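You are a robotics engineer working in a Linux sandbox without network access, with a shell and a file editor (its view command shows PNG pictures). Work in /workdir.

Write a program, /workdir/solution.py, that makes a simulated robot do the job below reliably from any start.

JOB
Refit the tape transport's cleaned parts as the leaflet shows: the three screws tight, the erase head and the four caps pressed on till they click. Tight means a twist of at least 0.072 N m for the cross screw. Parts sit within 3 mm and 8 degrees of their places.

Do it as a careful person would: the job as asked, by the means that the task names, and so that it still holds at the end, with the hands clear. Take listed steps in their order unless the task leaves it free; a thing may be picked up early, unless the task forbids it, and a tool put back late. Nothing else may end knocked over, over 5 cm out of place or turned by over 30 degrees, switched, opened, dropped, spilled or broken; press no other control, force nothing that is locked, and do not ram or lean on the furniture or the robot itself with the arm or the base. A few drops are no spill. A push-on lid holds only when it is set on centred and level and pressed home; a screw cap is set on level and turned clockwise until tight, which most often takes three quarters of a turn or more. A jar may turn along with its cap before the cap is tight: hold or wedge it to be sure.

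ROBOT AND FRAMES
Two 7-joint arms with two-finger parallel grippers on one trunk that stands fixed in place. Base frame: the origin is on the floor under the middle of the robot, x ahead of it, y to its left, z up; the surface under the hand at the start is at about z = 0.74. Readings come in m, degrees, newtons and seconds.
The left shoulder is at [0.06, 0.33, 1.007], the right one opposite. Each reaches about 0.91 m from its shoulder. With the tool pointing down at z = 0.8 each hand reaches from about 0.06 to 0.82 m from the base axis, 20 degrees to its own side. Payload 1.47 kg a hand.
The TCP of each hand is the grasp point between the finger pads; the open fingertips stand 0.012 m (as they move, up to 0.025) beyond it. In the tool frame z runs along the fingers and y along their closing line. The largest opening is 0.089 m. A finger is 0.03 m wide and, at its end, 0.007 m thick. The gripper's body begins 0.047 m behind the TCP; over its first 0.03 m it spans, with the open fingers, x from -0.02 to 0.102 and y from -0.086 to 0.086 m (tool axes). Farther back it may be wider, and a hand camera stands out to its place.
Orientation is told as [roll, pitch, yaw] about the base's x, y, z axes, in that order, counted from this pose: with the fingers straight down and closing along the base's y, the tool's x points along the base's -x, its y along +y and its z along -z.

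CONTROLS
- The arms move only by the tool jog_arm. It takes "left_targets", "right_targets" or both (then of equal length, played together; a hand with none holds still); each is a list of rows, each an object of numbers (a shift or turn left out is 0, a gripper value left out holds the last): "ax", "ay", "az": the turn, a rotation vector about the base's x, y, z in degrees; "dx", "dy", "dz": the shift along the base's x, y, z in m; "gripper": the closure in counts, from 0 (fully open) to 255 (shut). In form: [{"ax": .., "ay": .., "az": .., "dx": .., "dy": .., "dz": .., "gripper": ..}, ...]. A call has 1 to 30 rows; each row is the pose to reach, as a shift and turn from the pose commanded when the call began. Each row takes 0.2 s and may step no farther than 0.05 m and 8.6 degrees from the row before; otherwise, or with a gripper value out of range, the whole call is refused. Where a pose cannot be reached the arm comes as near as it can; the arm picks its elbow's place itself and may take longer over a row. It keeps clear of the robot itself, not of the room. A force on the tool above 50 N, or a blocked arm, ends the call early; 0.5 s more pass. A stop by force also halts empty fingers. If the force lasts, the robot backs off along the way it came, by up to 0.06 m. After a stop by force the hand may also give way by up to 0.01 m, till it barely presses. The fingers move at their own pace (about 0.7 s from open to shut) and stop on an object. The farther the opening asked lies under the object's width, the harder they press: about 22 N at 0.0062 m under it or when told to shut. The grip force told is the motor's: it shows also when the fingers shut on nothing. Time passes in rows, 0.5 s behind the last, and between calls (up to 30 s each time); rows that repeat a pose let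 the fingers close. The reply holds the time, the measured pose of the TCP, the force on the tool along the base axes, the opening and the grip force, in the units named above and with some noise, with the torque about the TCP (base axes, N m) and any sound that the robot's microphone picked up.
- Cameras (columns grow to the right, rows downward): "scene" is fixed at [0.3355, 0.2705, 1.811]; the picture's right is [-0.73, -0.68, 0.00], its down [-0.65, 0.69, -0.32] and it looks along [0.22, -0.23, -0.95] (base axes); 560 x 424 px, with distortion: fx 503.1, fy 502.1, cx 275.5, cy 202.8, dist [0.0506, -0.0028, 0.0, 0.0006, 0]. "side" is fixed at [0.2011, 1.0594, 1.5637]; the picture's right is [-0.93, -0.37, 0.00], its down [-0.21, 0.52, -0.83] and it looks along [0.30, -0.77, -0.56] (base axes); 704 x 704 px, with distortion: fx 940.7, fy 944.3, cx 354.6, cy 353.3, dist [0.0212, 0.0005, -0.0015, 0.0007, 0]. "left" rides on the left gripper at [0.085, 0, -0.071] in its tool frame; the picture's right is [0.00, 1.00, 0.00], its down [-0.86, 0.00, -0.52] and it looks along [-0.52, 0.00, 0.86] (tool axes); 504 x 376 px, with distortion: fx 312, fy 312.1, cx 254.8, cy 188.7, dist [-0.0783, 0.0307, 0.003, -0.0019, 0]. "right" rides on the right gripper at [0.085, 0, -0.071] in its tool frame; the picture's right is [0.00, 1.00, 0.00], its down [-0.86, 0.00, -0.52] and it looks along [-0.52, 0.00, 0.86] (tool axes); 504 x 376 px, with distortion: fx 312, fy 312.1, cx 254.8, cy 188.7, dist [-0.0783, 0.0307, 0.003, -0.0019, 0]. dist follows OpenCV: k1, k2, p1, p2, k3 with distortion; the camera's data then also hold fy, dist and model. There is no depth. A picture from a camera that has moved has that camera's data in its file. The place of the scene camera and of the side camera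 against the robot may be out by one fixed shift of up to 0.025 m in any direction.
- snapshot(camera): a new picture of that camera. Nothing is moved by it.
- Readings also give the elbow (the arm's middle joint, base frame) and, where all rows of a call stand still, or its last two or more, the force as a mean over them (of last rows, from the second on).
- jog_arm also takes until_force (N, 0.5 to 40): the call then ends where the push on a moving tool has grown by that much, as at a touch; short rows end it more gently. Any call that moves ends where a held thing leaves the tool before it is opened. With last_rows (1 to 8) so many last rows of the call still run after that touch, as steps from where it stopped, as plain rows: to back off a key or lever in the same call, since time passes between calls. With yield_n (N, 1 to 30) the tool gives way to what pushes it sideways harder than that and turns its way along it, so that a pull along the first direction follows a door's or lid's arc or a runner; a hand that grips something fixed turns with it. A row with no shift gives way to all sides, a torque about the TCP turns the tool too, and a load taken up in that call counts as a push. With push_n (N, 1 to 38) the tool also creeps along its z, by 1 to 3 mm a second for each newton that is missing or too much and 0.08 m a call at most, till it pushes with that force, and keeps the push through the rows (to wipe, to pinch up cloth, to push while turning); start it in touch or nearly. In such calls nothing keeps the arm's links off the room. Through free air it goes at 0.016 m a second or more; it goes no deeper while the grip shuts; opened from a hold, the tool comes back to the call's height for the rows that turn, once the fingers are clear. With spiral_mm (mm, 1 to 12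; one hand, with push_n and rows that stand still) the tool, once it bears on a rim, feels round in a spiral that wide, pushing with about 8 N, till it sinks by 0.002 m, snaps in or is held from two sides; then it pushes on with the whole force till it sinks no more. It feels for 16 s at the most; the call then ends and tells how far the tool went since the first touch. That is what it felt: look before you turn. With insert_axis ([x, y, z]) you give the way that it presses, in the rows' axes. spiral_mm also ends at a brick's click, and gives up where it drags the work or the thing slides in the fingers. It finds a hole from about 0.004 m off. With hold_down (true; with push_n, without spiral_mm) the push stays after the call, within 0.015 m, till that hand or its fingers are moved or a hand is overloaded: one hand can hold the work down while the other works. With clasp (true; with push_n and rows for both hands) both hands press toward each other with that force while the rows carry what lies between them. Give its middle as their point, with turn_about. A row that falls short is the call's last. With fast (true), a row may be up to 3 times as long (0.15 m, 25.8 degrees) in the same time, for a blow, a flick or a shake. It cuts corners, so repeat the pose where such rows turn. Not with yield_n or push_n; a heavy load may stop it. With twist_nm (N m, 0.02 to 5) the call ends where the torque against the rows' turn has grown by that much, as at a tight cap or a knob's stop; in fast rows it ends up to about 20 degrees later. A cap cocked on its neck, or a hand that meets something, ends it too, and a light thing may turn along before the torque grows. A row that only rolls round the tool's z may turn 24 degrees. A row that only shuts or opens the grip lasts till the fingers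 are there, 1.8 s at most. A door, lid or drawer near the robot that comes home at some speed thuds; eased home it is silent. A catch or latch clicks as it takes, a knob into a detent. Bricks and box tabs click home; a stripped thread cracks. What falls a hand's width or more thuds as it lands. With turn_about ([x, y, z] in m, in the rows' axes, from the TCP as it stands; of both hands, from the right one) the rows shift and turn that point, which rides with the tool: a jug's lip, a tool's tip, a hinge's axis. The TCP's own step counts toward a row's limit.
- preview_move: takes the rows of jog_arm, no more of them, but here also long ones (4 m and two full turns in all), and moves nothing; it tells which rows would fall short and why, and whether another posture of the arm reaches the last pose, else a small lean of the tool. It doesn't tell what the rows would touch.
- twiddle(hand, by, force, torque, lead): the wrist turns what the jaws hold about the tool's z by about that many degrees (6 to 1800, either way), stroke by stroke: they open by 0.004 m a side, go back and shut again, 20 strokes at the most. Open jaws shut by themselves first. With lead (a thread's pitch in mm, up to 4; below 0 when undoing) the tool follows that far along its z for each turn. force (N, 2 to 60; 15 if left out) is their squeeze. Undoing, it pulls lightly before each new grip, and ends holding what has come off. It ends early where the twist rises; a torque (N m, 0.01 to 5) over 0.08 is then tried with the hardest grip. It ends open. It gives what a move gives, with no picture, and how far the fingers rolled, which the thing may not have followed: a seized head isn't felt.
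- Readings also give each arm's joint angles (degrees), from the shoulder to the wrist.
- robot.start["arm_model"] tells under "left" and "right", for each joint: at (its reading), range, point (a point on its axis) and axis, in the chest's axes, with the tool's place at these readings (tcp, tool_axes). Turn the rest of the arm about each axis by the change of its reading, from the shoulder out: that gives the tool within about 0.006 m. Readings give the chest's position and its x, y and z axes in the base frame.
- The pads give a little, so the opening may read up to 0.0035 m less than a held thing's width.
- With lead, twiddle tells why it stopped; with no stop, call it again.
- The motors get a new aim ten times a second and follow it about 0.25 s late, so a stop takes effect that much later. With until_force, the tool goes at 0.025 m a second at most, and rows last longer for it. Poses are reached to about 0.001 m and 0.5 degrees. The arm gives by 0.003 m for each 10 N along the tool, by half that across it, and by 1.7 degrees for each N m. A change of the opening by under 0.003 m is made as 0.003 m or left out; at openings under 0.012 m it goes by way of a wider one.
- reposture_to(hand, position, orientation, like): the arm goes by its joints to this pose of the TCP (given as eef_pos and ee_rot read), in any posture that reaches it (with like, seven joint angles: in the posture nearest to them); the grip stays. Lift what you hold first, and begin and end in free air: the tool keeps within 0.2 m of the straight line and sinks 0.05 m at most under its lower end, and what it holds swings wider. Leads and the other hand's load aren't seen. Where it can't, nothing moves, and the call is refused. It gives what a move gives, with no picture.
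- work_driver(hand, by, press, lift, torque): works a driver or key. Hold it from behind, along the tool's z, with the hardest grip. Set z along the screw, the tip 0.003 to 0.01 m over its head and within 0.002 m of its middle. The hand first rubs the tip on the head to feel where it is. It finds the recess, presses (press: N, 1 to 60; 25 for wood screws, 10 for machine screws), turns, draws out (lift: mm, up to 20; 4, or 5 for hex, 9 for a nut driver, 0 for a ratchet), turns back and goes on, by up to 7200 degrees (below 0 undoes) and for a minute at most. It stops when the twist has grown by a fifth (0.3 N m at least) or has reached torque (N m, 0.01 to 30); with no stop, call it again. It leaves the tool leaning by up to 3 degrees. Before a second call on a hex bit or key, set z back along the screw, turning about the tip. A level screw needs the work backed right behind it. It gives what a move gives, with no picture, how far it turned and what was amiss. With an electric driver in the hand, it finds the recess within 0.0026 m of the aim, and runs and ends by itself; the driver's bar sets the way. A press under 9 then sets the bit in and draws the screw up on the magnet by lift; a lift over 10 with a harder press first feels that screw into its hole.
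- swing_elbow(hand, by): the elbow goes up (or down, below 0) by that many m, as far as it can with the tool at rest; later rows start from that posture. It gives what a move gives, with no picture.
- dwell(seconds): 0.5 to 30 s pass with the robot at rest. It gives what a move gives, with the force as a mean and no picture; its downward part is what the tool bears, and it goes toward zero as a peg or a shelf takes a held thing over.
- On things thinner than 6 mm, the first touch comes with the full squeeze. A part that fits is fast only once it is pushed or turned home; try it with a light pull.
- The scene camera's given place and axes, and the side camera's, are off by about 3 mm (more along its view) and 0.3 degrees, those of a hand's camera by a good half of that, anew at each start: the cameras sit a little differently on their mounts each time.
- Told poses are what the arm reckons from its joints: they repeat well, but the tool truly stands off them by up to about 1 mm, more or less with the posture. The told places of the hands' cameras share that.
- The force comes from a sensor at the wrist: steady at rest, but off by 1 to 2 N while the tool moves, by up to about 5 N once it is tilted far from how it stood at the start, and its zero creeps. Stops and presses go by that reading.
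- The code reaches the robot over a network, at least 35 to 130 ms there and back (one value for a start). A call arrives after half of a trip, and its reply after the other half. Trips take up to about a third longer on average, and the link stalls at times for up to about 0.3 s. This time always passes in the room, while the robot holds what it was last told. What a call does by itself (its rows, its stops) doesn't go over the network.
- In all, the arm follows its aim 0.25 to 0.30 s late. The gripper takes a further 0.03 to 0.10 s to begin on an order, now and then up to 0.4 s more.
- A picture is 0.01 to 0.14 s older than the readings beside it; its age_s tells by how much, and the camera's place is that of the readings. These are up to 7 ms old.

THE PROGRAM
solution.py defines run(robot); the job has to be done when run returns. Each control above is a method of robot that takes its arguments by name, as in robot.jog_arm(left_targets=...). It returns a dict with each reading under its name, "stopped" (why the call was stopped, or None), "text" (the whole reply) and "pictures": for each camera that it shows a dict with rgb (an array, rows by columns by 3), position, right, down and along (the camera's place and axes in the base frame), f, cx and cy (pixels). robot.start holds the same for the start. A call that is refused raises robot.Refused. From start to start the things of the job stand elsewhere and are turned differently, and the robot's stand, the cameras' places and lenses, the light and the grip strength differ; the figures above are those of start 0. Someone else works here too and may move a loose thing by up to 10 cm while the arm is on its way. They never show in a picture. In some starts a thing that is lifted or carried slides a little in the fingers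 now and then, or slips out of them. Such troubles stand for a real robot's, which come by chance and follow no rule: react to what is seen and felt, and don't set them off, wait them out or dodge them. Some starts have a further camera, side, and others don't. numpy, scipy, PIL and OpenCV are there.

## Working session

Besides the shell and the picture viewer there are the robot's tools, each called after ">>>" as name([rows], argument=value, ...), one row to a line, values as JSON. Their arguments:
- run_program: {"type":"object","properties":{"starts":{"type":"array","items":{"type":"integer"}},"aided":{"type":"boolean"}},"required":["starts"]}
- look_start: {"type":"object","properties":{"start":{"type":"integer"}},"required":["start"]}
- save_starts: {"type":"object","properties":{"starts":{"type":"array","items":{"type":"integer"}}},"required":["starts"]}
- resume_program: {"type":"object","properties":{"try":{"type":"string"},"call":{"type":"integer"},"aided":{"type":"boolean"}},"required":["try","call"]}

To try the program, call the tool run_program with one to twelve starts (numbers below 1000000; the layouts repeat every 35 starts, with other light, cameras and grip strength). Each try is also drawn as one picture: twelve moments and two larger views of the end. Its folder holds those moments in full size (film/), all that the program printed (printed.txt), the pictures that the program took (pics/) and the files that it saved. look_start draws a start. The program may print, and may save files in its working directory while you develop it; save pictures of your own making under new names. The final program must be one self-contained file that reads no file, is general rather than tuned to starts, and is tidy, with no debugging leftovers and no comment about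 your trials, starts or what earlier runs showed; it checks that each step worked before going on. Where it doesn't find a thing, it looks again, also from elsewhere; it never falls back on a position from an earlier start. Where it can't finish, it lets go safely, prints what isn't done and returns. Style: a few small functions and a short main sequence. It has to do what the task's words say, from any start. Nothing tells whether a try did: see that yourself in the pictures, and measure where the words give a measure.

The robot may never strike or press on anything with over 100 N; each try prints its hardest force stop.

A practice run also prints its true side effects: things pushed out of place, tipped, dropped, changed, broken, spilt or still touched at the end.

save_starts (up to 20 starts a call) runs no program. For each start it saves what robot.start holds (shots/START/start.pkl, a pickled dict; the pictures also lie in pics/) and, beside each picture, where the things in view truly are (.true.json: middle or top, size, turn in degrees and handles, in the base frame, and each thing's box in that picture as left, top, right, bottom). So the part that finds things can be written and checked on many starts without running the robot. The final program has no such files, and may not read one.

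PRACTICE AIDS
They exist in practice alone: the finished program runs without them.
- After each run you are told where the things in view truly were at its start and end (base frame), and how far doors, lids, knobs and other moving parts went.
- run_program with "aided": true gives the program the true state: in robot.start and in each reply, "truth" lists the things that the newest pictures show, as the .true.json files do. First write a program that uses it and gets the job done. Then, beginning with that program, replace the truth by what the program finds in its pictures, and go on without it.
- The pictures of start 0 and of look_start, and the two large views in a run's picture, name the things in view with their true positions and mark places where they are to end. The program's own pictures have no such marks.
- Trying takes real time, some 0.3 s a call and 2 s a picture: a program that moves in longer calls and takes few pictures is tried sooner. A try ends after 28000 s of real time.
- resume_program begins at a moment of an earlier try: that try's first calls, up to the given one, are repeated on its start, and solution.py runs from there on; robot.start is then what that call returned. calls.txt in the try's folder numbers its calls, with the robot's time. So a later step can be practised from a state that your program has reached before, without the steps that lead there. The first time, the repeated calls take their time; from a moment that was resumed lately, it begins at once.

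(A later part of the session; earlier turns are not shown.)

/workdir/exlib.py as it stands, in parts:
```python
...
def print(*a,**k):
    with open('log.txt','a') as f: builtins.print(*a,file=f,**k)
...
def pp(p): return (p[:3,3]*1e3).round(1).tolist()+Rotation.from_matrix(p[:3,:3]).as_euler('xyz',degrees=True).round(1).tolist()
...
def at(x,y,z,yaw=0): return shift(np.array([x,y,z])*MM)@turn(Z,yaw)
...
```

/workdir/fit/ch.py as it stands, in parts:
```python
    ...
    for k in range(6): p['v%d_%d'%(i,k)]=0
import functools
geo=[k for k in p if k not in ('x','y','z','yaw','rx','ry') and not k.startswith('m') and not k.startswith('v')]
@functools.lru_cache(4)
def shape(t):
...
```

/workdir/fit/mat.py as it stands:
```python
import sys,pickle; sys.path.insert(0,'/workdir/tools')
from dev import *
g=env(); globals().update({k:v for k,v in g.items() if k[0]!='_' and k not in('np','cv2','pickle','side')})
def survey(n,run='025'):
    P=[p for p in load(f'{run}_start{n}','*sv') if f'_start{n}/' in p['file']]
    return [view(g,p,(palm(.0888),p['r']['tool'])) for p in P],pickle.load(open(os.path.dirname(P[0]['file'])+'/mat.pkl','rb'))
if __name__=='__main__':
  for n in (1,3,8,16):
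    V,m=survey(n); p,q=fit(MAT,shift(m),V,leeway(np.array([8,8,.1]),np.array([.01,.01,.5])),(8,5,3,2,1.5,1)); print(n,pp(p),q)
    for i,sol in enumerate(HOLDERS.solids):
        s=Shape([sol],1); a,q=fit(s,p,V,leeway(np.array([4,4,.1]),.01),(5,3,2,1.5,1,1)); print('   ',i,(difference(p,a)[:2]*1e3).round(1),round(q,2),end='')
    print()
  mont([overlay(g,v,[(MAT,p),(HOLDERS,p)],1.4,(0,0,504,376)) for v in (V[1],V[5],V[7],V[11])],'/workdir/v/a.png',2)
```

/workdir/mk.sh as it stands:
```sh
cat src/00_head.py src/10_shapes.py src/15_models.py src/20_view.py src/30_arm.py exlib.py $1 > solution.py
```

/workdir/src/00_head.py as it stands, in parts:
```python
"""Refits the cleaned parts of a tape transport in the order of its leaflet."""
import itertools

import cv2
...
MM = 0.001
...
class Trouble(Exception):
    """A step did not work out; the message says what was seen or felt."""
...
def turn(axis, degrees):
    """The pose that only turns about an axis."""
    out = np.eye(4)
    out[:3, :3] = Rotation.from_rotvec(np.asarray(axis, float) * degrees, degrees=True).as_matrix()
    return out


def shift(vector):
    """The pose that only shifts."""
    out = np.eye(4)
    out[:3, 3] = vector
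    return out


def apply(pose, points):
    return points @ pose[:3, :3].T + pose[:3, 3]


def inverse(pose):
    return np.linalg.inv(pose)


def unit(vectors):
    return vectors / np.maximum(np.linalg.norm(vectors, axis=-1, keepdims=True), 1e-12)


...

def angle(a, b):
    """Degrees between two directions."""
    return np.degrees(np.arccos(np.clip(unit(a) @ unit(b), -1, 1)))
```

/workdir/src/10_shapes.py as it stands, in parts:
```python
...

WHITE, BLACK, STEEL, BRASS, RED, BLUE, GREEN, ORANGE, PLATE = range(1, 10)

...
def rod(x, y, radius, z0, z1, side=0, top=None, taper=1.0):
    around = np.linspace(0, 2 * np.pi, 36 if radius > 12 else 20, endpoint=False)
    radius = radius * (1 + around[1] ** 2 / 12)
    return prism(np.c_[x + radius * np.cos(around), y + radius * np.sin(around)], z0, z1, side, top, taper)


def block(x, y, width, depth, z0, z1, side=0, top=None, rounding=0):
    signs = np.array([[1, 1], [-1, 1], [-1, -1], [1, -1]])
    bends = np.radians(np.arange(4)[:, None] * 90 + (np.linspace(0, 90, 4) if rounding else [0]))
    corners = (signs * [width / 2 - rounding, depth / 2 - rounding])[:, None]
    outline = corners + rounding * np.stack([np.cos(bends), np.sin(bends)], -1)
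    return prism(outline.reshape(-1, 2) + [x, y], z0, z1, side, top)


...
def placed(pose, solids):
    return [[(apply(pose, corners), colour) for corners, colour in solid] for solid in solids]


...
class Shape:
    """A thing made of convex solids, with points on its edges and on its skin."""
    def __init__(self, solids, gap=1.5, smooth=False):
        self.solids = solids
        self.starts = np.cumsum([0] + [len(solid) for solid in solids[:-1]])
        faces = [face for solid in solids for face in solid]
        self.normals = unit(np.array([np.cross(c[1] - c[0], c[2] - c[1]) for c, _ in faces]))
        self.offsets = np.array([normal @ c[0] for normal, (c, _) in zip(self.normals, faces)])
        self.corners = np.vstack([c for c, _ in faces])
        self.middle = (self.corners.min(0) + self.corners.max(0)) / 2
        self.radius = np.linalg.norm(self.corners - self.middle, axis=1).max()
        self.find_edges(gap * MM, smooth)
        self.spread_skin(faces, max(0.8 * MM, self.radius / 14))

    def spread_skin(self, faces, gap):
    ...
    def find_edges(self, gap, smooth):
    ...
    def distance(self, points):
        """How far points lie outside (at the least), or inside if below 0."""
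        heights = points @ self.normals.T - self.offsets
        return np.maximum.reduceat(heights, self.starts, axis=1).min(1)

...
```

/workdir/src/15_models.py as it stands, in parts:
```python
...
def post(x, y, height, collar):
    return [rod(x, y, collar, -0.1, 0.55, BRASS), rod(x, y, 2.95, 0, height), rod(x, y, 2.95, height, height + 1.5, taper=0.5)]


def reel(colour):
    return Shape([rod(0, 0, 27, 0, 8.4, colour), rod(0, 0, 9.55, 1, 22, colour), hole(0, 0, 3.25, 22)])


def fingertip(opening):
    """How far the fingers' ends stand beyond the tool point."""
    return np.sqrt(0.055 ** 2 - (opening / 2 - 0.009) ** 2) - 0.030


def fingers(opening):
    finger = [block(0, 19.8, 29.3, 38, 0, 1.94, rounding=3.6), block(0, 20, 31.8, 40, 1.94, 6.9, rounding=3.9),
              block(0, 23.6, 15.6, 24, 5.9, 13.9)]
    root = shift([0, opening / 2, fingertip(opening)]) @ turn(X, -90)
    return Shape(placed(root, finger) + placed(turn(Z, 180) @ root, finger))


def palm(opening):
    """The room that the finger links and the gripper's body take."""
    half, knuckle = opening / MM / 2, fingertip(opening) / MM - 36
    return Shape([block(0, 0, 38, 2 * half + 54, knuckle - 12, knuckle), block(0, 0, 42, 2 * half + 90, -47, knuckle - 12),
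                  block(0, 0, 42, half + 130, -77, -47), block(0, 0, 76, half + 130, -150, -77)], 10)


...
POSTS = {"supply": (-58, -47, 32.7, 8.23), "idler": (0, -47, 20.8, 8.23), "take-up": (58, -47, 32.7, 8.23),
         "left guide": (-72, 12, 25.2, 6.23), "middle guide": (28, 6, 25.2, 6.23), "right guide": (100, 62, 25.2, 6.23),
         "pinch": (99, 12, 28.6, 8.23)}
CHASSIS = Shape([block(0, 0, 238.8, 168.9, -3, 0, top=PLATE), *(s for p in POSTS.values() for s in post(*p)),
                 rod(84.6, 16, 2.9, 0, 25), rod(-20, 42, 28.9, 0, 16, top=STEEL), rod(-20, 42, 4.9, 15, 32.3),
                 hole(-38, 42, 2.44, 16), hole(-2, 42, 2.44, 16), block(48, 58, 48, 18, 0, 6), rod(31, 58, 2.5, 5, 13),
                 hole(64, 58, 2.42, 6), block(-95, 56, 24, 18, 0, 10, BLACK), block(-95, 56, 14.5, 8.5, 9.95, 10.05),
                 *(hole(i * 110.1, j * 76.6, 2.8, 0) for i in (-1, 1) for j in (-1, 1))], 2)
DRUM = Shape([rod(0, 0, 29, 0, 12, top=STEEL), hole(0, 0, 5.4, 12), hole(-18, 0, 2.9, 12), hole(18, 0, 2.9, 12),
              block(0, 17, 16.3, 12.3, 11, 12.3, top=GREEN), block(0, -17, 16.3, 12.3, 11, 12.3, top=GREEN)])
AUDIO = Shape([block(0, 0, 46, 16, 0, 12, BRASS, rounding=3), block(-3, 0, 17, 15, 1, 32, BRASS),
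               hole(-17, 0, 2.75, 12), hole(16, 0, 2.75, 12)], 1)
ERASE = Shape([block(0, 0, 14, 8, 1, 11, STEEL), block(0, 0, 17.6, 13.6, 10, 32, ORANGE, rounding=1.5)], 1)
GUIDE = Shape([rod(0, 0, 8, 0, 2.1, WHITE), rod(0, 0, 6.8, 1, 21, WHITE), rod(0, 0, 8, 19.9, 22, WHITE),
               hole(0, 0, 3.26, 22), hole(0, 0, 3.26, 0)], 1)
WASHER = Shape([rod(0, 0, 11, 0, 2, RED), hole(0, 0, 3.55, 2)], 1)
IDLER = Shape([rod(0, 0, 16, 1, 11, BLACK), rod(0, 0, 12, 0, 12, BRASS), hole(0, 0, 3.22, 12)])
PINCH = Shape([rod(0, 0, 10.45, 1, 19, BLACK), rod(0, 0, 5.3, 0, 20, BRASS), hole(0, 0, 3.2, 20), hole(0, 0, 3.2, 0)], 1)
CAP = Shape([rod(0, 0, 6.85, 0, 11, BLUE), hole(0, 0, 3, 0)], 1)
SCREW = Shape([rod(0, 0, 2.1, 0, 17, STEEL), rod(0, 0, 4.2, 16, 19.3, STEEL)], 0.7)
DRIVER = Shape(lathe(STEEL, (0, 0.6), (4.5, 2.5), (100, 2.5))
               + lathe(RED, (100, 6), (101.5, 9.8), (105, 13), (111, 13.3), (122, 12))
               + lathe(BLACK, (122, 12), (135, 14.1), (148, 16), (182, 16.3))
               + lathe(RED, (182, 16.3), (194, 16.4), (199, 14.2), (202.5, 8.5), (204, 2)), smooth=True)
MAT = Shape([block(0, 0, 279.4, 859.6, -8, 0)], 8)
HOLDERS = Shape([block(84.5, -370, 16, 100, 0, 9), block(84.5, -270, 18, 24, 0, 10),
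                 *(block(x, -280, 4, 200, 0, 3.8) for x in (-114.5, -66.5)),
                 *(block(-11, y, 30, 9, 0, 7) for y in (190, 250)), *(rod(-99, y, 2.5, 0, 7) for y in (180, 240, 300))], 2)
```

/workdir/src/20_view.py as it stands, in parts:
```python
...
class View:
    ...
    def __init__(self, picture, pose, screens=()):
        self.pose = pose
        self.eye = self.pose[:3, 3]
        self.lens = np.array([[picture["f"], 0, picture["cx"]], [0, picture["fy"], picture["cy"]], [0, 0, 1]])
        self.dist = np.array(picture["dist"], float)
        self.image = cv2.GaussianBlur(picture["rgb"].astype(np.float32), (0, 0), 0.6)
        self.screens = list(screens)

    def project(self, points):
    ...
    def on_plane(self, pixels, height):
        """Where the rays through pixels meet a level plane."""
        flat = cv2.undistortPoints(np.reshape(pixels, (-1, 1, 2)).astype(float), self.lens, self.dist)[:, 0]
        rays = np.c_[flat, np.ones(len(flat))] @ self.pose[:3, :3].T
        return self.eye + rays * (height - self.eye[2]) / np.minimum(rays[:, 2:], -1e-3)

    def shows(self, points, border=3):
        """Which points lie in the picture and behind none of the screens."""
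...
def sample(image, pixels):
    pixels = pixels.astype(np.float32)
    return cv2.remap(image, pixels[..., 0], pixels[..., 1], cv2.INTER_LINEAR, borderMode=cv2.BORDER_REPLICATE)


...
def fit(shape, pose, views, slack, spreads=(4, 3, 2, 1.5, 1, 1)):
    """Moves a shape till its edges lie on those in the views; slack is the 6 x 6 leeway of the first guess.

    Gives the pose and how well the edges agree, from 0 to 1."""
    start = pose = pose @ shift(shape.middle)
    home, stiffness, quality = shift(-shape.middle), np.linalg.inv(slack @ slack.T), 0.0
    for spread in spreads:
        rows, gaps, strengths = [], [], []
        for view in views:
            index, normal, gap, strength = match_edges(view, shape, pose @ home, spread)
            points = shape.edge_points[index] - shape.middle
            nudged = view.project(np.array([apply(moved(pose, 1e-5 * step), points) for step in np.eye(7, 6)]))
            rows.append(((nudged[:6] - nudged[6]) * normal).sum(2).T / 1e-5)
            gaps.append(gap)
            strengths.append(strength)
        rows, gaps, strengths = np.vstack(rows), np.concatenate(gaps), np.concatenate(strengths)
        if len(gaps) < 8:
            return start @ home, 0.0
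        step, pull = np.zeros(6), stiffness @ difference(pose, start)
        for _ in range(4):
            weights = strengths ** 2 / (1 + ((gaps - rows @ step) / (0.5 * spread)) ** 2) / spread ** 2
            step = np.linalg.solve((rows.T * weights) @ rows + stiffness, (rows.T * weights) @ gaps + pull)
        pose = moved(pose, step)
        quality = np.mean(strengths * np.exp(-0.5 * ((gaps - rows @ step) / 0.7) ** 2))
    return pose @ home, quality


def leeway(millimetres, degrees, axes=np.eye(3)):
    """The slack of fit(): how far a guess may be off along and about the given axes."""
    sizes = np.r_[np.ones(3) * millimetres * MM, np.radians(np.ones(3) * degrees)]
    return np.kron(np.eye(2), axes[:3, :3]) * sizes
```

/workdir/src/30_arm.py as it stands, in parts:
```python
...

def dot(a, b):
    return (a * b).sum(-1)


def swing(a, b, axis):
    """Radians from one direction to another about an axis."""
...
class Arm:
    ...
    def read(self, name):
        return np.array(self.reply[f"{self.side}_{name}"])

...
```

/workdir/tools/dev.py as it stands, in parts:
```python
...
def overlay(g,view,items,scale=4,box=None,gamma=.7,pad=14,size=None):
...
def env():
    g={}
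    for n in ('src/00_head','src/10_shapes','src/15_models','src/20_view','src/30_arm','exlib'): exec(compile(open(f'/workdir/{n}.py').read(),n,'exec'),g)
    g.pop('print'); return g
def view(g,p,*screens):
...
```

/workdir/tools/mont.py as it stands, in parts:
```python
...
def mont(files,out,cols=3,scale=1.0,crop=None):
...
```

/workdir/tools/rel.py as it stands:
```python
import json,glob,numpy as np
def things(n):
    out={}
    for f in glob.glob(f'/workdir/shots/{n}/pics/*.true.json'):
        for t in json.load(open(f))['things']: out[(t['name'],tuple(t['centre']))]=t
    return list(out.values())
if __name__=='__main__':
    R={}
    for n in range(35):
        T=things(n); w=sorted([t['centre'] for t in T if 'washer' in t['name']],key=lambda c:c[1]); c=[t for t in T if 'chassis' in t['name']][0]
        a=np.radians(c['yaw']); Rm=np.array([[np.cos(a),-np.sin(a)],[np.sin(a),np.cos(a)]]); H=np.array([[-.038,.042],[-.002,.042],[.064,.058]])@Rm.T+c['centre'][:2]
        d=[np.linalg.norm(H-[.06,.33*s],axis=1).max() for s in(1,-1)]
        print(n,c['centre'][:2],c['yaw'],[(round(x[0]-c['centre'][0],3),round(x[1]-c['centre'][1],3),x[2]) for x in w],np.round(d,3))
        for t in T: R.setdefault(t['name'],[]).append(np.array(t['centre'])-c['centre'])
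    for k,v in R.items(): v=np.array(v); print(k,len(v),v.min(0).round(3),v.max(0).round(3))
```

```bash
cd /workdir
python - <<'EOF'
s=open('src/10_shapes.py').read()
s=s.replace("WHITE, BLACK, STEEL, BRASS, RED, BLUE, GREEN, ORANGE, PLATE = range(1, 10)","WHITE, BLACK, STEEL, SILVER, BRASS, RED, BLUE, GREEN, ORANGE, PLATE = range(1, 11)")
open('src/10_shapes.py','w').write(s)
s=open('src/15_models.py').read()
s=s.replace("top=STEEL","top=SILVER").replace("CHASSIS = Shape([block(0, 0, 238.8, 168.9, -3, 0, top=PLATE), *(s for p in POSTS.values() for s in post(*p)),\n                 rod(84.6","CHASSIS = Shape([block(0, 0, 238.8, 168.9, -3, 0, top=PLATE), block(0, 0, 60, 40, -31.6, -2),\n                 *(solid for place in POSTS.values() for solid in post(*place)),\n                 rod(84.6")
open('src/15_models.py','w').write(s)
s=open('src/00_head.py').read()
s=s.replace('''def apply(pose, points):
    return points @ pose[:3, :3].T + pose[:3, 3]
''','''def at(x, y, z):
    """A shift given in mm."""
    return shift(np.array([x, y, z]) * MM)


def apply(pose, points):
    """Points carried by one pose or by each of many."""
    moved_points = np.atleast_2d(points) @ np.swapaxes(pose[..., :3, :3], -1, -2) + pose[..., None, :3, 3]
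    return moved_points[..., 0, :] if np.ndim(points) == 1 else moved_points
''').replace('''def angle(a, b):''','''def dot(a, b):
    return (a * b).sum(-1)


def angle(a, b):''').replace("unit(a) @ unit(b)","dot(unit(a), unit(b))").replace("import itertools\n","import functools\nimport itertools\n")
open('src/00_head.py','w').write(s.rstrip()+'\n')
s=open('src/30_arm.py').read()
s=s.replace('''def dot(a, b):
    return (a * b).sum(-1)


''','')
open('src/30_arm.py','w').write(s)
s=open('src/20_view.py').read()
s=s.replace('''        self.screens = list(screens)
''','''        self.screens = list(screens)
''').replace('''    Gives the pose and how well the edges agree, from 0 to 1."""''','''    Gives the pose and, for each edge point in sight, how well it agrees, from 0 to 1."""''').replace("home, stiffness, quality = shift(-shape.middle), np.linalg.inv(slack @ slack.T), 0.0","home, stiffness = shift(-shape.middle), np.linalg.inv(slack @ slack.T)").replace("return start @ home, 0.0","return start @ home, np.zeros(1)").replace('''        quality = np.mean(strengths * np.exp(-0.5 * ((gaps - rows @ step) / 0.7) ** 2))
    return pose @ home, quality''','''    return pose @ home, strengths * np.exp(-0.5 * ((gaps - rows @ step) / 0.7) ** 2)''').replace('''def leeway(millimetres, degrees, axes=np.eye(3)):''','''def leeway(millimetres, degrees, axes=np.eye(3)):''').replace("sizes = np.r_[np.ones(3) * millimetres * MM, np.radians(np.ones(3) * degrees)]","sizes = np.r_[np.ones(3) * millimetres * MM, np.radians(np.ones(3) * degrees)]")
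open('src/20_view.py','w').write(s.rstrip()+'\n')
EOF
cat > src/22_colour.py <<'EOF'


# Log red/green, log blue/green and log green, each against the mat in the same light: mean and spread.
WOOD = np.array([0.39, -0.205, 0.38])
TINTS = {WHITE: ((0.20, 0.06, 0.55), (0.05, 0.07, 0.35)), BLACK: ((0.19, 0.10, -0.60), (0.06, 0.10, 0.45)),
         STEEL: ((0.22, 0.03, -0.10), (0.08, 0.11, 0.60)), SILVER: ((0.14, 0.20, 0.75), (0.04, 0.07, 0.40)),
         BRASS: ((0.37, -0.72, 0.35), (0.09, 0.24, 0.55)), RED: ((0.93, -0.09, -0.35), (0.14, 0.09, 0.35)),
         BLUE: ((-0.24, 0.48, 0.00), (0.15, 0.14, 0.50)), GREEN: ((-0.05, -0.05, 0.30), (0.10, 0.12, 0.25)),
         ORANGE: ((0.75, -0.28, 0.00), (0.13, 0.14, 0.45)), PLATE: ((0.19, 0.00, 0.65), (0.025, 0.035, 0.35))}


def tints(view):
    """Each pixel's colour against that of the mat, with the camera's cast and soft shadows taken out."""
    logs = np.log(view.image + 8)
    tint = np.dstack([logs[..., 0] - logs[..., 1] + 0.11, logs[..., 2] - logs[..., 1] + 0.28, logs[..., 1]])
    for tolerance in (0.14, 0.07):
        rest = tint - (tint[..., :1] > WOOD[0] / 2) * WOOD
        bare = (np.linalg.norm(rest[..., :2], axis=2) < tolerance) & (view.image[..., 1] > 35)
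        if bare.any():
            tint[..., :2] -= np.median(rest[bare][::7, :2], axis=0)
    level = np.median(rest[bare][::7, 2]) if bare.any() else 4.4
    light, share = (cv2.GaussianBlur(np.float32(bare * value), (0, 0), 9) for value in (rest[..., 2] - level, 1))
    tint[..., 2] -= level + light / (share + 0.03)
    return tint


def likelihood(tint, mean, spread):
    return -0.5 * (((tint - np.float32(mean)) / np.float32(spread)) ** 2).sum(2) - np.log(np.prod(spread))


def colour_odds(view, on_plate):
    """For each colour, a picture of the log odds that a pixel shows it and not the bare ground."""
    tint = tints(view)
    blend = np.clip(tint[..., :2] @ WOOD[:2] / (WOOD[:2] @ WOOD[:2]), 0, 1)[..., None]
    ground = likelihood(tint, blend * WOOD, (0.032, 0.035, 0.2)) - 3 * np.sin(np.pi * blend[..., 0])
    ground = np.where(on_plate, likelihood(tint, *TINTS[PLATE]), ground)
    ground = np.logaddexp(ground, likelihood(tint, (0.2, -0.15, -0.6), (0.2, 0.13, 0.6)) - 2.5)
    odds = [ground] + [likelihood(tint, *TINTS[colour]) for colour in sorted(TINTS)]
    return np.clip(np.array(odds) - np.maximum(ground, np.max(odds, axis=0) - 4), -2.5, 3).astype(np.float32)
EOF
cat > src/25_kinds.py <<'EOF'


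# ---------------------------------------------------------------- the parts and how they can be held

UPRIGHT, UPSIDE_DOWN, ON_SIDE, ON_FACE = np.eye(4), turn(X, 180), turn(Y, 90), turn(X, 90)
PAD_SPOTS = [(0, 11), (0, 7), (0, 4), (0, 2)] + [(side * x, depth) for side in (-1, 1) for x, depth in ((7, 5), (12, 3.9))]


class Kind:
    """A sort of part: the ways it may lie, the turns that leave it the same, and its holds.

    A hold is the pose of the spot between the pads, with y along their closing line, and the width there in mm."""

    def __init__(self, name, shape, count, holds, rests=(UPRIGHT,), fold=24, reversible=False):
        self.name, self.shape, self.count, self.holds, self.rests, self.fold = name, shape, count, holds, rests, fold
        flips = [UPRIGHT, shift(shape.middle) @ turn(Y, 180) @ shift(-shape.middle)][:1 + reversible]
        self.turns = np.array([turn(Z, 360 * i / fold) @ flip for i in range(fold) for flip in flips])

    def yaws(self, rest):
        """Directions from which to start looking for it, lying in a given way."""
        return [0] if self.fold > 2 and abs(rest[2, 2]) > 0.9 else range(0, 360, 90)

    @functools.cached_property
    def grips(self):
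        """Poses of the part in the tool's frame, with the width and a cost for each."""
        rows = []
        for rank, (hold, width) in enumerate(self.holds):
            jaws, body = fingers(width * MM + 0.002), palm(width * MM)
            for pitch, (x, depth) in itertools.product(np.arange(0, 360, 7.5), PAD_SPOTS):
                grip = at(x, 0, fingertip(width * MM) / MM - depth) @ turn(Y, pitch) @ inverse(hold)
                points = apply(grip, self.shape.edge_points[::3])
                if jaws.distance(points).min() > 0.3 * MM and body.distance(points).min() > 0:
                    rows.append((grip, width * MM, abs(x) / 20 + 2 / depth + rank / 2 / len(self.holds)))
        return [np.array(column) for column in zip(*rows)]


def crosswise(spot, *widths):
    """Holds across a block, each way round."""
    return [(spot @ turn(Z, 90 * i), widths[i % 2]) for i in range(4)]


TRANSPORT = Kind("chassis", CHASSIS, 1, [(at(-20, 42, 8) @ turn(Z, yaw), 57.5) for yaw in range(0, 360, 30)], fold=1)
SCREWDRIVER = Kind("screwdriver", DRIVER, 1, [], [turn(Y, 86.8)], fold=1)
HEAD_DRUM = Kind("head drum", DRUM, 1, [(at(0, 0, 7) @ turn(Z, yaw), 57.5) for yaw in range(0, 180, 15)], fold=2)
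TAKE_UP_REEL = Kind("take-up reel", reel(WHITE), 1, [(at(0, 0, 17), 19.1)])
SUPPLY_REEL = Kind("supply reel", reel(BLACK), 1, [(at(0, 0, 17), 19.1)])
AUDIO_HEAD = Kind("audio head", AUDIO, 1, crosswise(at(-3, 0, 25), 15.5, 17), [UPRIGHT, ON_FACE, inverse(ON_FACE)], fold=1)
IDLER_WHEEL = Kind("idler wheel", IDLER, 1, [(at(0, 0, 7), 32)], reversible=True)
THRUST_WASHER = Kind("thrust washer", WASHER, 2, [(at(0, 0, 1.4), 22)])
ERASE_HEAD = Kind("erase head", ERASE, 1, crosswise(at(0, 0, 23), 13.6, 17.6)[:2],
                  [turn(X, 90), ON_SIDE, UPSIDE_DOWN], fold=2)
RETAINING_CAP = Kind("retaining cap", CAP, 4, [(at(0, 0, 7), 13.7), (at(0, 0, 4), 13.7)], [UPRIGHT, UPSIDE_DOWN, ON_SIDE])
PINCH_ROLLER = Kind("pinch roller", PINCH, 1, [(at(0, 0, 13), 20.9)], [UPRIGHT, ON_SIDE], reversible=True)
GUIDE_ROLLER = Kind("guide roller", GUIDE, 3, [(at(0, 0, 12), 16), (at(0, 0, 19), 16)], [UPRIGHT, ON_SIDE], reversible=True)
CROSS_SCREW = Kind("screw", SCREW, 3, [(at(0, 0, 17.7), 8.4), (at(0, 0, 9.7) @ turn(Z, 90) @ ON_FACE, 19.3)],
                   [turn(Y, 82.5), UPSIDE_DOWN])
LOOSE_KINDS = [SCREWDRIVER, HEAD_DRUM, TAKE_UP_REEL, SUPPLY_REEL, AUDIO_HEAD, IDLER_WHEEL, THRUST_WASHER, ERASE_HEAD,
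               RETAINING_CAP, PINCH_ROLLER, GUIDE_ROLLER, CROSS_SCREW]


class Thing:
    """One part and where it was last seen."""

    def __init__(self, kind, pose, merit=0.0):
        self.kind, self.shape, self.pose, self.merit = kind, kind.shape, pose, merit

    @property
    def middle(self):
        return apply(self.pose, self.shape.middle)
EOF
cat > src/27_bench.py <<'EOF'


# ---------------------------------------------------------------- the bench

TABLE_TOP, MAT_TOP, PLATE_TOP = 0.74, 0.7479, 0.7795


class Relief:
    """The heights of all that stands on the table, on a 1 mm grid."""
    CORNER, SIZE = np.array([0.15, -0.95]), (1000, 1800)

    def __init__(self, heights):
        self.heights = heights

    def cells(self, points):
        return np.clip(np.rint((points[..., :2] - self.CORNER) / MM).astype(np.int32), 0, np.array(self.SIZE, np.int32) - 1)

    def under(self, points):
        cells = self.cells(points)
        return self.heights[cells[..., 0], cells[..., 1]]

    def clearance(self, points):
        """How far the lowest of the points stays above it."""
        return (points[..., 2] - self.under(points)).min(-1)

    def widened(self, radius):
        disc = cv2.getStructuringElement(cv2.MORPH_ELLIPSE, (2 * abs(radius) + 1,) * 2)
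        return Relief((cv2.dilate if radius > 0 else cv2.erode)(self.heights, disc))

    def plus(self, items):
        """The relief with more (shape, pose) standing on it."""
        heights = self.heights.copy()
        faces = [corners for shape, pose in items for solid in placed(pose, shape.solids) for corners, _ in solid]
        for corners in faces:
            normal = unit(np.cross(corners[1] - corners[0], corners[2] - corners[1]))
            if normal[2] > 0.1:
                cells = self.cells(corners)
                low, high = cells.min(0), cells.max(0) + 1
                inside = cv2.fillConvexPoly(np.zeros(high - low, np.uint8), (cells - low)[:, ::-1].copy(), 1)
                x, y = np.ogrid[low[0]:high[0], low[1]:high[1]]
                face = (normal @ corners[0] - normal[:2] @ self.CORNER - (normal[0] * x + normal[1] * y) * MM) / normal[2]
                patch = heights[low[0]:high[0], low[1]:high[1]]
                np.maximum(patch, inside * np.minimum(face, corners[:, 2].max()), out=patch)
        return Relief(heights)


def ground_grid(step, height):
    """Points all over the table, at one height."""
    return np.stack(np.broadcast_arrays(*np.ogrid[0.26:0.96:step, -0.76:0.68:step], height), -1)


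def find_mat(views):
    grid = ground_grid(0.004, MAT_TOP)
    votes = np.zeros(grid.shape[:2], np.float32)
    for view in views:
        green = sample(tints(view), view.project(grid))[..., 0] < 0.1
        votes += view.shows(grid.reshape(-1, 3)).reshape(votes.shape) * np.where(green, 1, -1)
    cover = cv2.blur(votes, (215, 70), borderType=cv2.BORDER_CONSTANT)
    if cover.max() < 0.05:
        raise Trouble("the mat is not in sight")
    return fit_mat(shift(grid.reshape(-1, 3)[cover.argmax()]), views)


def fit_mat(guess, views):
    return fit(MAT, guess, views, leeway((8, 8, 0.05), (0.01, 0.01, 1)), (8, 5, 3, 2, 1.5, 1))[0]


class Bench:
    """What is known of the table: the mat and its holders, the chassis, the loose parts and the fitted ones."""

    def __init__(self, mat):
        self.mat, self.chassis, self.loose, self.fitted = mat, None, [], {}
        x, y, _ = apply(inverse(mat), ground_grid_of_relief()).transpose(2, 0, 1)
        leaflet = np.where((y > 0.02) & (y < 0.47), TABLE_TOP + 1.76 * np.clip(x - 0.156, 0, 0.16), TABLE_TOP)
        room = np.where((y < -0.6) | (x > 0.42), 2, np.where(y > 0.63, 0.95, leaflet))
        self.bare = Relief(room.astype(np.float32)).plus([(MAT, mat), (HOLDERS, mat)])

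    def assembly(self):
        """The chassis and the parts fitted to it, as (shape, pose)."""
        if self.chassis is None:
            return []
        return [(CHASSIS, self.chassis)] + [(part.shape, self.chassis @ part.pose) for part in self.fitted.values()]

    def others(self, but=None):
        return [(thing.shape, thing.pose) for thing in self.loose if thing is not but]

    def relief(self, but=None):
        return self.bare.plus(self.assembly() + self.others(but))

    def evidence(self, view):
        """The colour odds of a view, blanked where it shows the hand, known things or no table."""
        size = view.image.shape[:2]
        pixels = np.indices(size).reshape(2, -1)[::-1].T
        floor = view.on_plane(pixels, TABLE_TOP)
        x, y, _ = apply(inverse(self.mat), floor).T
        blank = (x < -0.3) | (x > 0.33) | (y < -0.6) | (y > 0.6) | ((x > 0.157) & (y > 0.02) & (y < 0.47))
        on_plate, covers = np.zeros_like(blank), [(HOLDERS.solids, self.mat)]
        if self.chassis is not None:
            for height in np.linspace(MAT_TOP, PLATE_TOP, 4):
                point = view.eye + (floor - view.eye) * (height - view.eye[2]) / (TABLE_TOP - view.eye[2])
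                beyond = (abs(apply(inverse(self.chassis), point)[:, :2]) - [0.12, 0.085]).max(1)
                blank |= beyond < 0.002
            on_plate = beyond < -0.002
            covers += [(CHASSIS.solids[2:], self.chassis)] + [(shape.solids, pose) for shape, pose in self.assembly()[1:]]
        odds = colour_odds(view, on_plate.reshape(size)) * (on_plate | ~blank).reshape(size)
        for solids, pose in covers + [(shape.solids, pose) for shape, pose in view.screens]:
            blank_out(odds, view, solids, pose)
        return odds


def ground_grid_of_relief():
    cells = np.indices(Relief.SIZE, np.float32).transpose(1, 2, 0)
    return np.dstack([cells * MM + Relief.CORNER, np.zeros(Relief.SIZE)])


def blank_out(odds, view, solids, pose):
    cover = np.zeros(odds.shape[1:], np.uint8)
    for solid in solids:
        corners = apply(pose, np.vstack([solid[0][0], solid[1][0]]))
        if ((corners - view.eye) @ view.pose[:3, 2]).min() > 0.04:
            cv2.fillConvexPoly(cover, cv2.convexHull(np.int32(np.rint(view.project(corners)))), 1)
    odds[:, cv2.dilate(cover, np.ones((5, 5), np.uint8)) > 0] = 0


# ---------------------------------------------------------------- finding things

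def colour_merit(shape, poses, seen):
    """For each pose, the log odds of the shape's colours summed over its skin in mm2, and the area in sight."""
    points = apply(poses, shape.skin_points)
    areas = shape.skin_areas @ poses[:, :3, :3].transpose(0, 2, 1) / MM ** 2
    merit, area = 0, 1e-6
    for view, odds in seen:
        column, row = np.moveaxis(np.rint(view.project(points)).astype(int), -1, 0)
        inside = (column >= 0) & (column < odds.shape[2]) & (row >= 0) & (row < odds.shape[1])
        values = odds[shape.skin_colours, row * inside, column * inside] * inside
        facing = np.maximum(dot(areas, unit(view.eye - points)), 0) * (values != 0)
        merit, area = merit + (facing * values).sum(1), area + facing.sum(1)
    return merit, area


def laid(shape, rest, places, ground):
    """Poses of a shape that rests on the ground at places given as x, y, yaw and two tilts."""
    poses = np.tile(np.eye(4), (len(places), 1, 1))
    poses[:, :3, :3] = Rotation.from_euler("zxy", places[:, 2:], degrees=True).as_matrix() @ rest[:3, :3]
    poses[:, :2, 3] = places[:, :2] - (poses[:, :3, :3] @ shape.middle)[:, :2]
    poses[:, 2, 3] = -ground.clearance(apply(poses, shape.feet))
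    return poses


def recognise(kind, spot, seen, ground):
    """The likeliest way in which a part lies near a spot, or None if it is not there."""
    shape, chance, best = kind.shape, np.random.default_rng(0), None
    seen = sorted((pair for pair in seen if pair[0].shows(spot[None], -10)[0]), key=lambda pair: np.linalg.norm(pair[0].eye - spot))
    views = [view for view, _ in seen[:6 if kind is TRANSPORT else 3]]
    if not views:
        return None
    around = spot + chance.uniform(-1, 1, (300, 3)) * shape.radius
    uneven = kind is not TRANSPORT and np.ptp(ground.under(around)) > 0.002
    for rest in kind.rests:
        for yaw in kind.yaws(rest):
            spread = np.array([0.004 + shape.radius / 4] * 2 + [30] + [11 * uneven] * 2)
            places = np.array([[*spot[:2], yaw, 0, 0]] * 12)
            for _ in range(7):
                places = np.vstack([places, np.repeat(places, 6, 0) + chance.normal(size=(72, 5)) * spread])
                poses = laid(shape, rest, places, ground)
                merit, area = colour_merit(shape, poses, seen[:len(views)])
                order = np.argsort(area.mean() * np.hypot(*places[:, 3:].T) / 150 - merit)[:12]
                places, spread = places[order], spread * 0.68
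            if merit[order[0]] < 0.4 * area[order[0]]:
                continue
            flat = not uneven or np.ptp(ground.under(apply(poses[order[0]], shape.feet))) < 0.002
            pose = laid(shape, rest, places[:1] * [1, 1, 1, not flat, not flat], ground)[0]
            slack = leeway((2, 2, 0.2), (0.2, 0.2, 10)) if flat else leeway((2, 2, 1.5), 8)
            pose, agreement = fit(shape, pose, views, slack, (6, 4, 3, 2, 1, 1) if shape.radius > 0.05 else (3, 2, 1.5, 1))
            merit, area = (value[0] for value in colour_merit(shape, pose[None], seen[:len(views)]))
            total = (merit + 6 * shape.gap / MM * (agreement - 0.25).sum()) / len(views)
            if agreement.mean() > 0.2 and merit > 0.4 * area and (best is None or total > best.merit):
                best = Thing(kind, pose, total)
                best.note = agreement.mean(), merit / area, flat  # dev
    return best


def hot_spots(kind, seen, ground, count):
    """Where the main colour of a part shows most."""
    shape, grid = kind.shape, ground_grid(0.002, 0.0)
    grid[..., 2] = np.minimum(ground.under(grid), PLATE_TOP) + (0.032 if kind is TRANSPORT else min(shape.radius / 2, 0.01))
    colour = np.bincount(shape.skin_colours, np.linalg.norm(shape.skin_areas, axis=1)).argmax()
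    total, looks = np.zeros((2, *grid.shape[:2]), np.float32)
    for view, odds in seen:
        values = cv2.remap(odds[colour], *np.float32(view.project(grid)).transpose(2, 0, 1), cv2.INTER_NEAREST)
        total, looks = total + np.maximum(values, -1), looks + (values != 0)
    heat = cv2.GaussianBlur(total / np.maximum(looks, 1.5), (0, 0), min(shape.radius / 0.002 / 3, 8 + 20 * (kind is TRANSPORT)))
    for _ in range(count):
        spot = grid.reshape(-1, 3)[heat.argmax()]
        if heat.max() < 0.1:
            return
        heat[np.linalg.norm(grid[..., :2] - spot[:2], axis=2) < 1.1 * shape.radius] = 0
        yield spot


def find_all(kind, count, seen, ground):
    """Up to so many parts of a kind; they are blanked out of what was seen."""
    candidates = [recognise(kind, spot, seen, ground) for spot in hot_spots(kind, seen, ground, 2 * count + 1)]
    found = []
    for thing in sorted(filter(None, candidates), key=lambda thing: -thing.merit):
        if len(found) < count and all(np.linalg.norm(thing.middle - other.middle) > 0.008 for other in found):
            found.append(thing)
            for view, odds in seen:
                blank_out(odds, view, thing.shape.solids, thing.pose)
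    return found


def take_stock(bench, views):
    """Finds the chassis and all loose parts anew."""
    bench.chassis, bench.loose = None, []
    found = find_all(TRANSPORT, 1, [(view, bench.evidence(view)) for view in views], bench.bare)
    if not found:
        raise Trouble("the chassis is not in sight")
    bench.chassis = found[0].pose
    seen, ground = [(view, bench.evidence(view)) for view in views], bench.relief().widened(-1)
    for kind in LOOSE_KINDS:
        missing = kind.count - sum(part.kind is kind for part in bench.fitted.values())
        bench.loose += find_all(kind, missing, seen, ground) if missing else []
EOF
python - <<'EOF'
s=open('/workdir/src/10_shapes.py').read()
s=s.replace('''        self.find_edges(gap * MM, smooth)
        self.spread_skin(faces, max(0.8 * MM, self.radius / 14))
''','''        self.gap = gap * MM
        self.find_edges(self.gap, smooth)
        self.spread_skin(faces, np.clip(self.radius / 9, MM, 0.004 if smooth else 1))
        self.feet = np.vstack([self.edge_points, self.skin_points])
        self.feet = self.feet[::1 + len(self.feet) // 300]
''')
open('/workdir/src/10_shapes.py','w').write(s)
s=open('/workdir/tools/dev.py').read()
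s=s.replace("for n in ('src/00_head','src/10_shapes','src/15_models','src/20_view','src/30_arm','exlib'): exec(compile(open(f'/workdir/{n}.py').read(),n,'exec'),g)\n    g.pop('print'); return g","for n in sorted(glob.glob('/workdir/src/*.py')): exec(compile(open(n).read(),n,'exec'),g)\n    from scipy.spatial.transform import Rotation as Ro\n    g['pp']=lambda p:(p[:3,3]*1e3).round(1).tolist()+Ro.from_matrix(p[:3,:3]).as_euler('xyz',degrees=True).round(1).tolist()\n    return g")
open('/workdir/tools/dev.py','w').write(s)
EOF
cat > fit/det.py <<'EOF'
import sys,time; sys.path.insert(0,'/workdir/fit')
from mat import *
from rel import things
run=sys.argv[1]; I=[]
for n in map(int,sys.argv[2].split(',')):
    V,m=survey(n,run); V=V[:12]; t0=time.time(); b=Bench(fit_mat(shift(m),V)); take_stock(b,V); T=things(n%35)
    c=[t for t in T if 'chassis' in t['name']][0]; print(f'== {n} {time.time()-t0:.0f}s chassis',pp(b.chassis),c['centre'],c['yaw'],'found',len(b.loose))
    for t in b.loose:
        same=[x for x in T if t.kind.name in x['name']]; s=''; tilt=angle(t.pose[:3,2],Z); bad=not same or len(sys.argv)>3
        if same:
            x=min(same,key=lambda x:np.linalg.norm(x['centre']-t.middle)); e=(t.middle-x['centre'])*1e3; s=f"err {e.round(1)} true tilt {x['tilt']} yaw {x['yaw']}"; bad|=abs(e).max()>2 or min(abs(tilt-x['tilt']),abs(180-tilt-x['tilt']) if len(t.kind.turns)>24 else 99)>3
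            if t.kind.fold<3: dy=(np.degrees(np.arctan2(t.pose[1,0],t.pose[0,0]))-x['yaw']+90/t.kind.fold*2)%(360/t.kind.fold)-180/t.kind.fold; s+=f' dyaw {dy:.0f}'; bad|=abs(dy)>4
        if bad and (t.kind is not SCREWDRIVER or abs(apply(inverse(b.mat),t.middle)[:2]-[-.0915,-.278]).max()>.003): print(f'  {t.kind.name:14s}',(t.middle*1e3).round(0),f'tilt {tilt:.0f} merit {t.merit:.0f}',np.round(t.note,2),s)
        if t.kind in(CROSS_SCREW,ERASE_HEAD):
            v=min((v for v in V if v.shows(t.middle[None],12)[0]),key=lambda v:np.linalg.norm(v.eye-t.middle)); u=v.project(t.middle).astype(int); I.append(overlay(g,v,[(t.shape,t.pose)],box=(max(u[0]-22,0),max(u[1]-22,0),u[0]+22,u[1]+22),scale=4))
mont(I,'/workdir/v/a.png',8)
EOF
time python fit/det.py 025 1,9 all
```

```text
== 1 29s chassis [720.6, -117.6, 779.9, -0.2, 0.1, 95.7] [0.72, -0.118, 0.781] 96.0 found 15
  head drum      [638. 242. 754.] tilt 0 merit 7066 [0.69 2.53 1.  ] err [0.6 0.6 0.4] true tilt 0 yaw -79.0 dyaw -0
  take-up reel   [708. 374. 751.] tilt 0 merit 6163 [0.56 2.84 1.  ] err [ 1.2  0.3 -0. ] true tilt 0 yaw 150.0
  supply reel    [728. 135. 759.] tilt 0 merit 6122 [0.48 2.88 1.  ] err [0.4 0.8 0.3] true tilt 0 yaw 110.0
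  audio head     [ 826. -525.  761.] tilt 14 merit 3268 [0.51 2.83 0.  ] err [ 0.6 -0.6  0.5] true tilt 15 yaw -30.0 dyaw -0
  thrust washer  [664. 141. 757.] tilt 0 merit 468 [0.57 2.86 0.  ] err [0.8 0.6 0.6] true tilt 0 yaw -90.0
  thrust washer  [664.  81. 757.] tilt 1 merit 449 [0.56 2.87 0.  ] err [0.8 0.6 0.6] true tilt 0 yaw -90.0
  erase head     [ 808. -407.  755.] tilt 84 merit 1673 [0.47 2.47 0.  ] 
  retaining cap  [ 785. -440.  753.] tilt 0 merit 702 [0.58 2.98 1.  ] err [0.7 0.3 0.5] true tilt 0 yaw 92.0
  retaining cap  [ 679. -444.  753.] tilt 0 merit 658 [0.46 2.97 1.  ] err [0.5 0.4 0.4] true tilt 0 yaw -83.0
  retaining cap  [ 674. -413.  753.] tilt 0 merit 652 [0.5  2.98 1.  ] err [0.6 0.3 0.4] true tilt 0 yaw -74.0
  retaining cap  [ 724. -517.  753.] tilt 0 merit 394 [0.58 2.98 1.  ] err [0.5 0.2 0.5] true tilt 0 yaw -70.0
  pinch roller   [607. 141. 758.] tilt 0 merit 1324 [0.74 1.64 1.  ] err [0.7 0.7 0.3] true tilt 0 yaw -116.0
  screw          [539. -68. 758.] tilt 176 merit 196 [0.3  1.68 0.  ] 
  screw          [579. -58. 758.] tilt 180 merit 158 [0.26 1.56 1.  ] 
== 9 30s chassis [663.3, -109.6, 779.7, 0.0, 0.0, -90.0] [0.663, -0.11, 0.781] -90.0 found 16
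  head drum      [716. 316. 753.] tilt 1 merit 7650 [0.72 2.77 0.  ] err [-0.5  0.5 -1.4] true tilt 0 yaw 23.0 dyaw -0
  take-up reel   [724. 160. 759.] tilt 0 merit 7090 [0.54 2.89 1.  ] err [-0.1  0.7 -0.5] true tilt 0 yaw -13.0
  supply reel    [726.  69. 759.] tilt 0 merit 6980 [0.44 2.87 1.  ] err [-0.2  0.7 -0.1] true tilt 0 yaw -49.0
  audio head     [ 776. -406.  761.] tilt 15 merit 2558 [0.49 2.94 0.  ] err [ 0.3  0.1 -0.4] true tilt 15 yaw 40.0 dyaw 1
  thrust washer  [613.  81. 755.] tilt 2 merit 460 [0.56 2.93 0.  ] err [-0.4  0.7 -0.9] true tilt 0 yaw -90.0
  thrust washer  [613. 141. 755.] tilt 1 merit 407 [0.52 2.93 0.  ] err [-0.2  0.7 -0.8] true tilt 0 yaw -90.0
  erase head     [ 710. -546.  752.] tilt 90 merit 872 [0.29 1.56 1.  ] 
  retaining cap  [ 548. -141.  753.] tilt 0 merit 752 [0.57 2.95 1.  ] err [0.4 0.6 0.3] true tilt 0 yaw 69.0
  retaining cap  [ 659. -262.  753.] tilt 0 merit 683 [0.52 2.98 1.  ] err [0.4 0.4 0.5] true tilt 0 yaw 50.0
  retaining cap  [ 781. -469.  747.] tilt 90 merit 487 [0.42 2.28 1.  ] err [ 0.6  0.6 -0.1] true tilt 86 yaw -112.0
  retaining cap  [ 678. -375.  754.] tilt 0 merit 328 [0.55 2.98 1.  ] err [0.5 0.4 0.5] true tilt 0 yaw -19.0
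  pinch roller   [625. 199. 758.] tilt 0 merit 780 [0.64 1.47 1.  ] err [-0.2  0.6 -0.2] true tilt 0 yaw 174.0
  screw          [593. 328. 750.] tilt 82 merit 244 [0.37 1.77 0.  ] 
  screw          [391. -19. 743.] tilt 83 merit 237 [0.39 1.6  1.  ] 
  screw          [471.  68. 750.] tilt 180 merit 120 [0.24 1.25 1.  ] 
real	1m0.891s
user	1m11.530s
sys	0m0.299s
```

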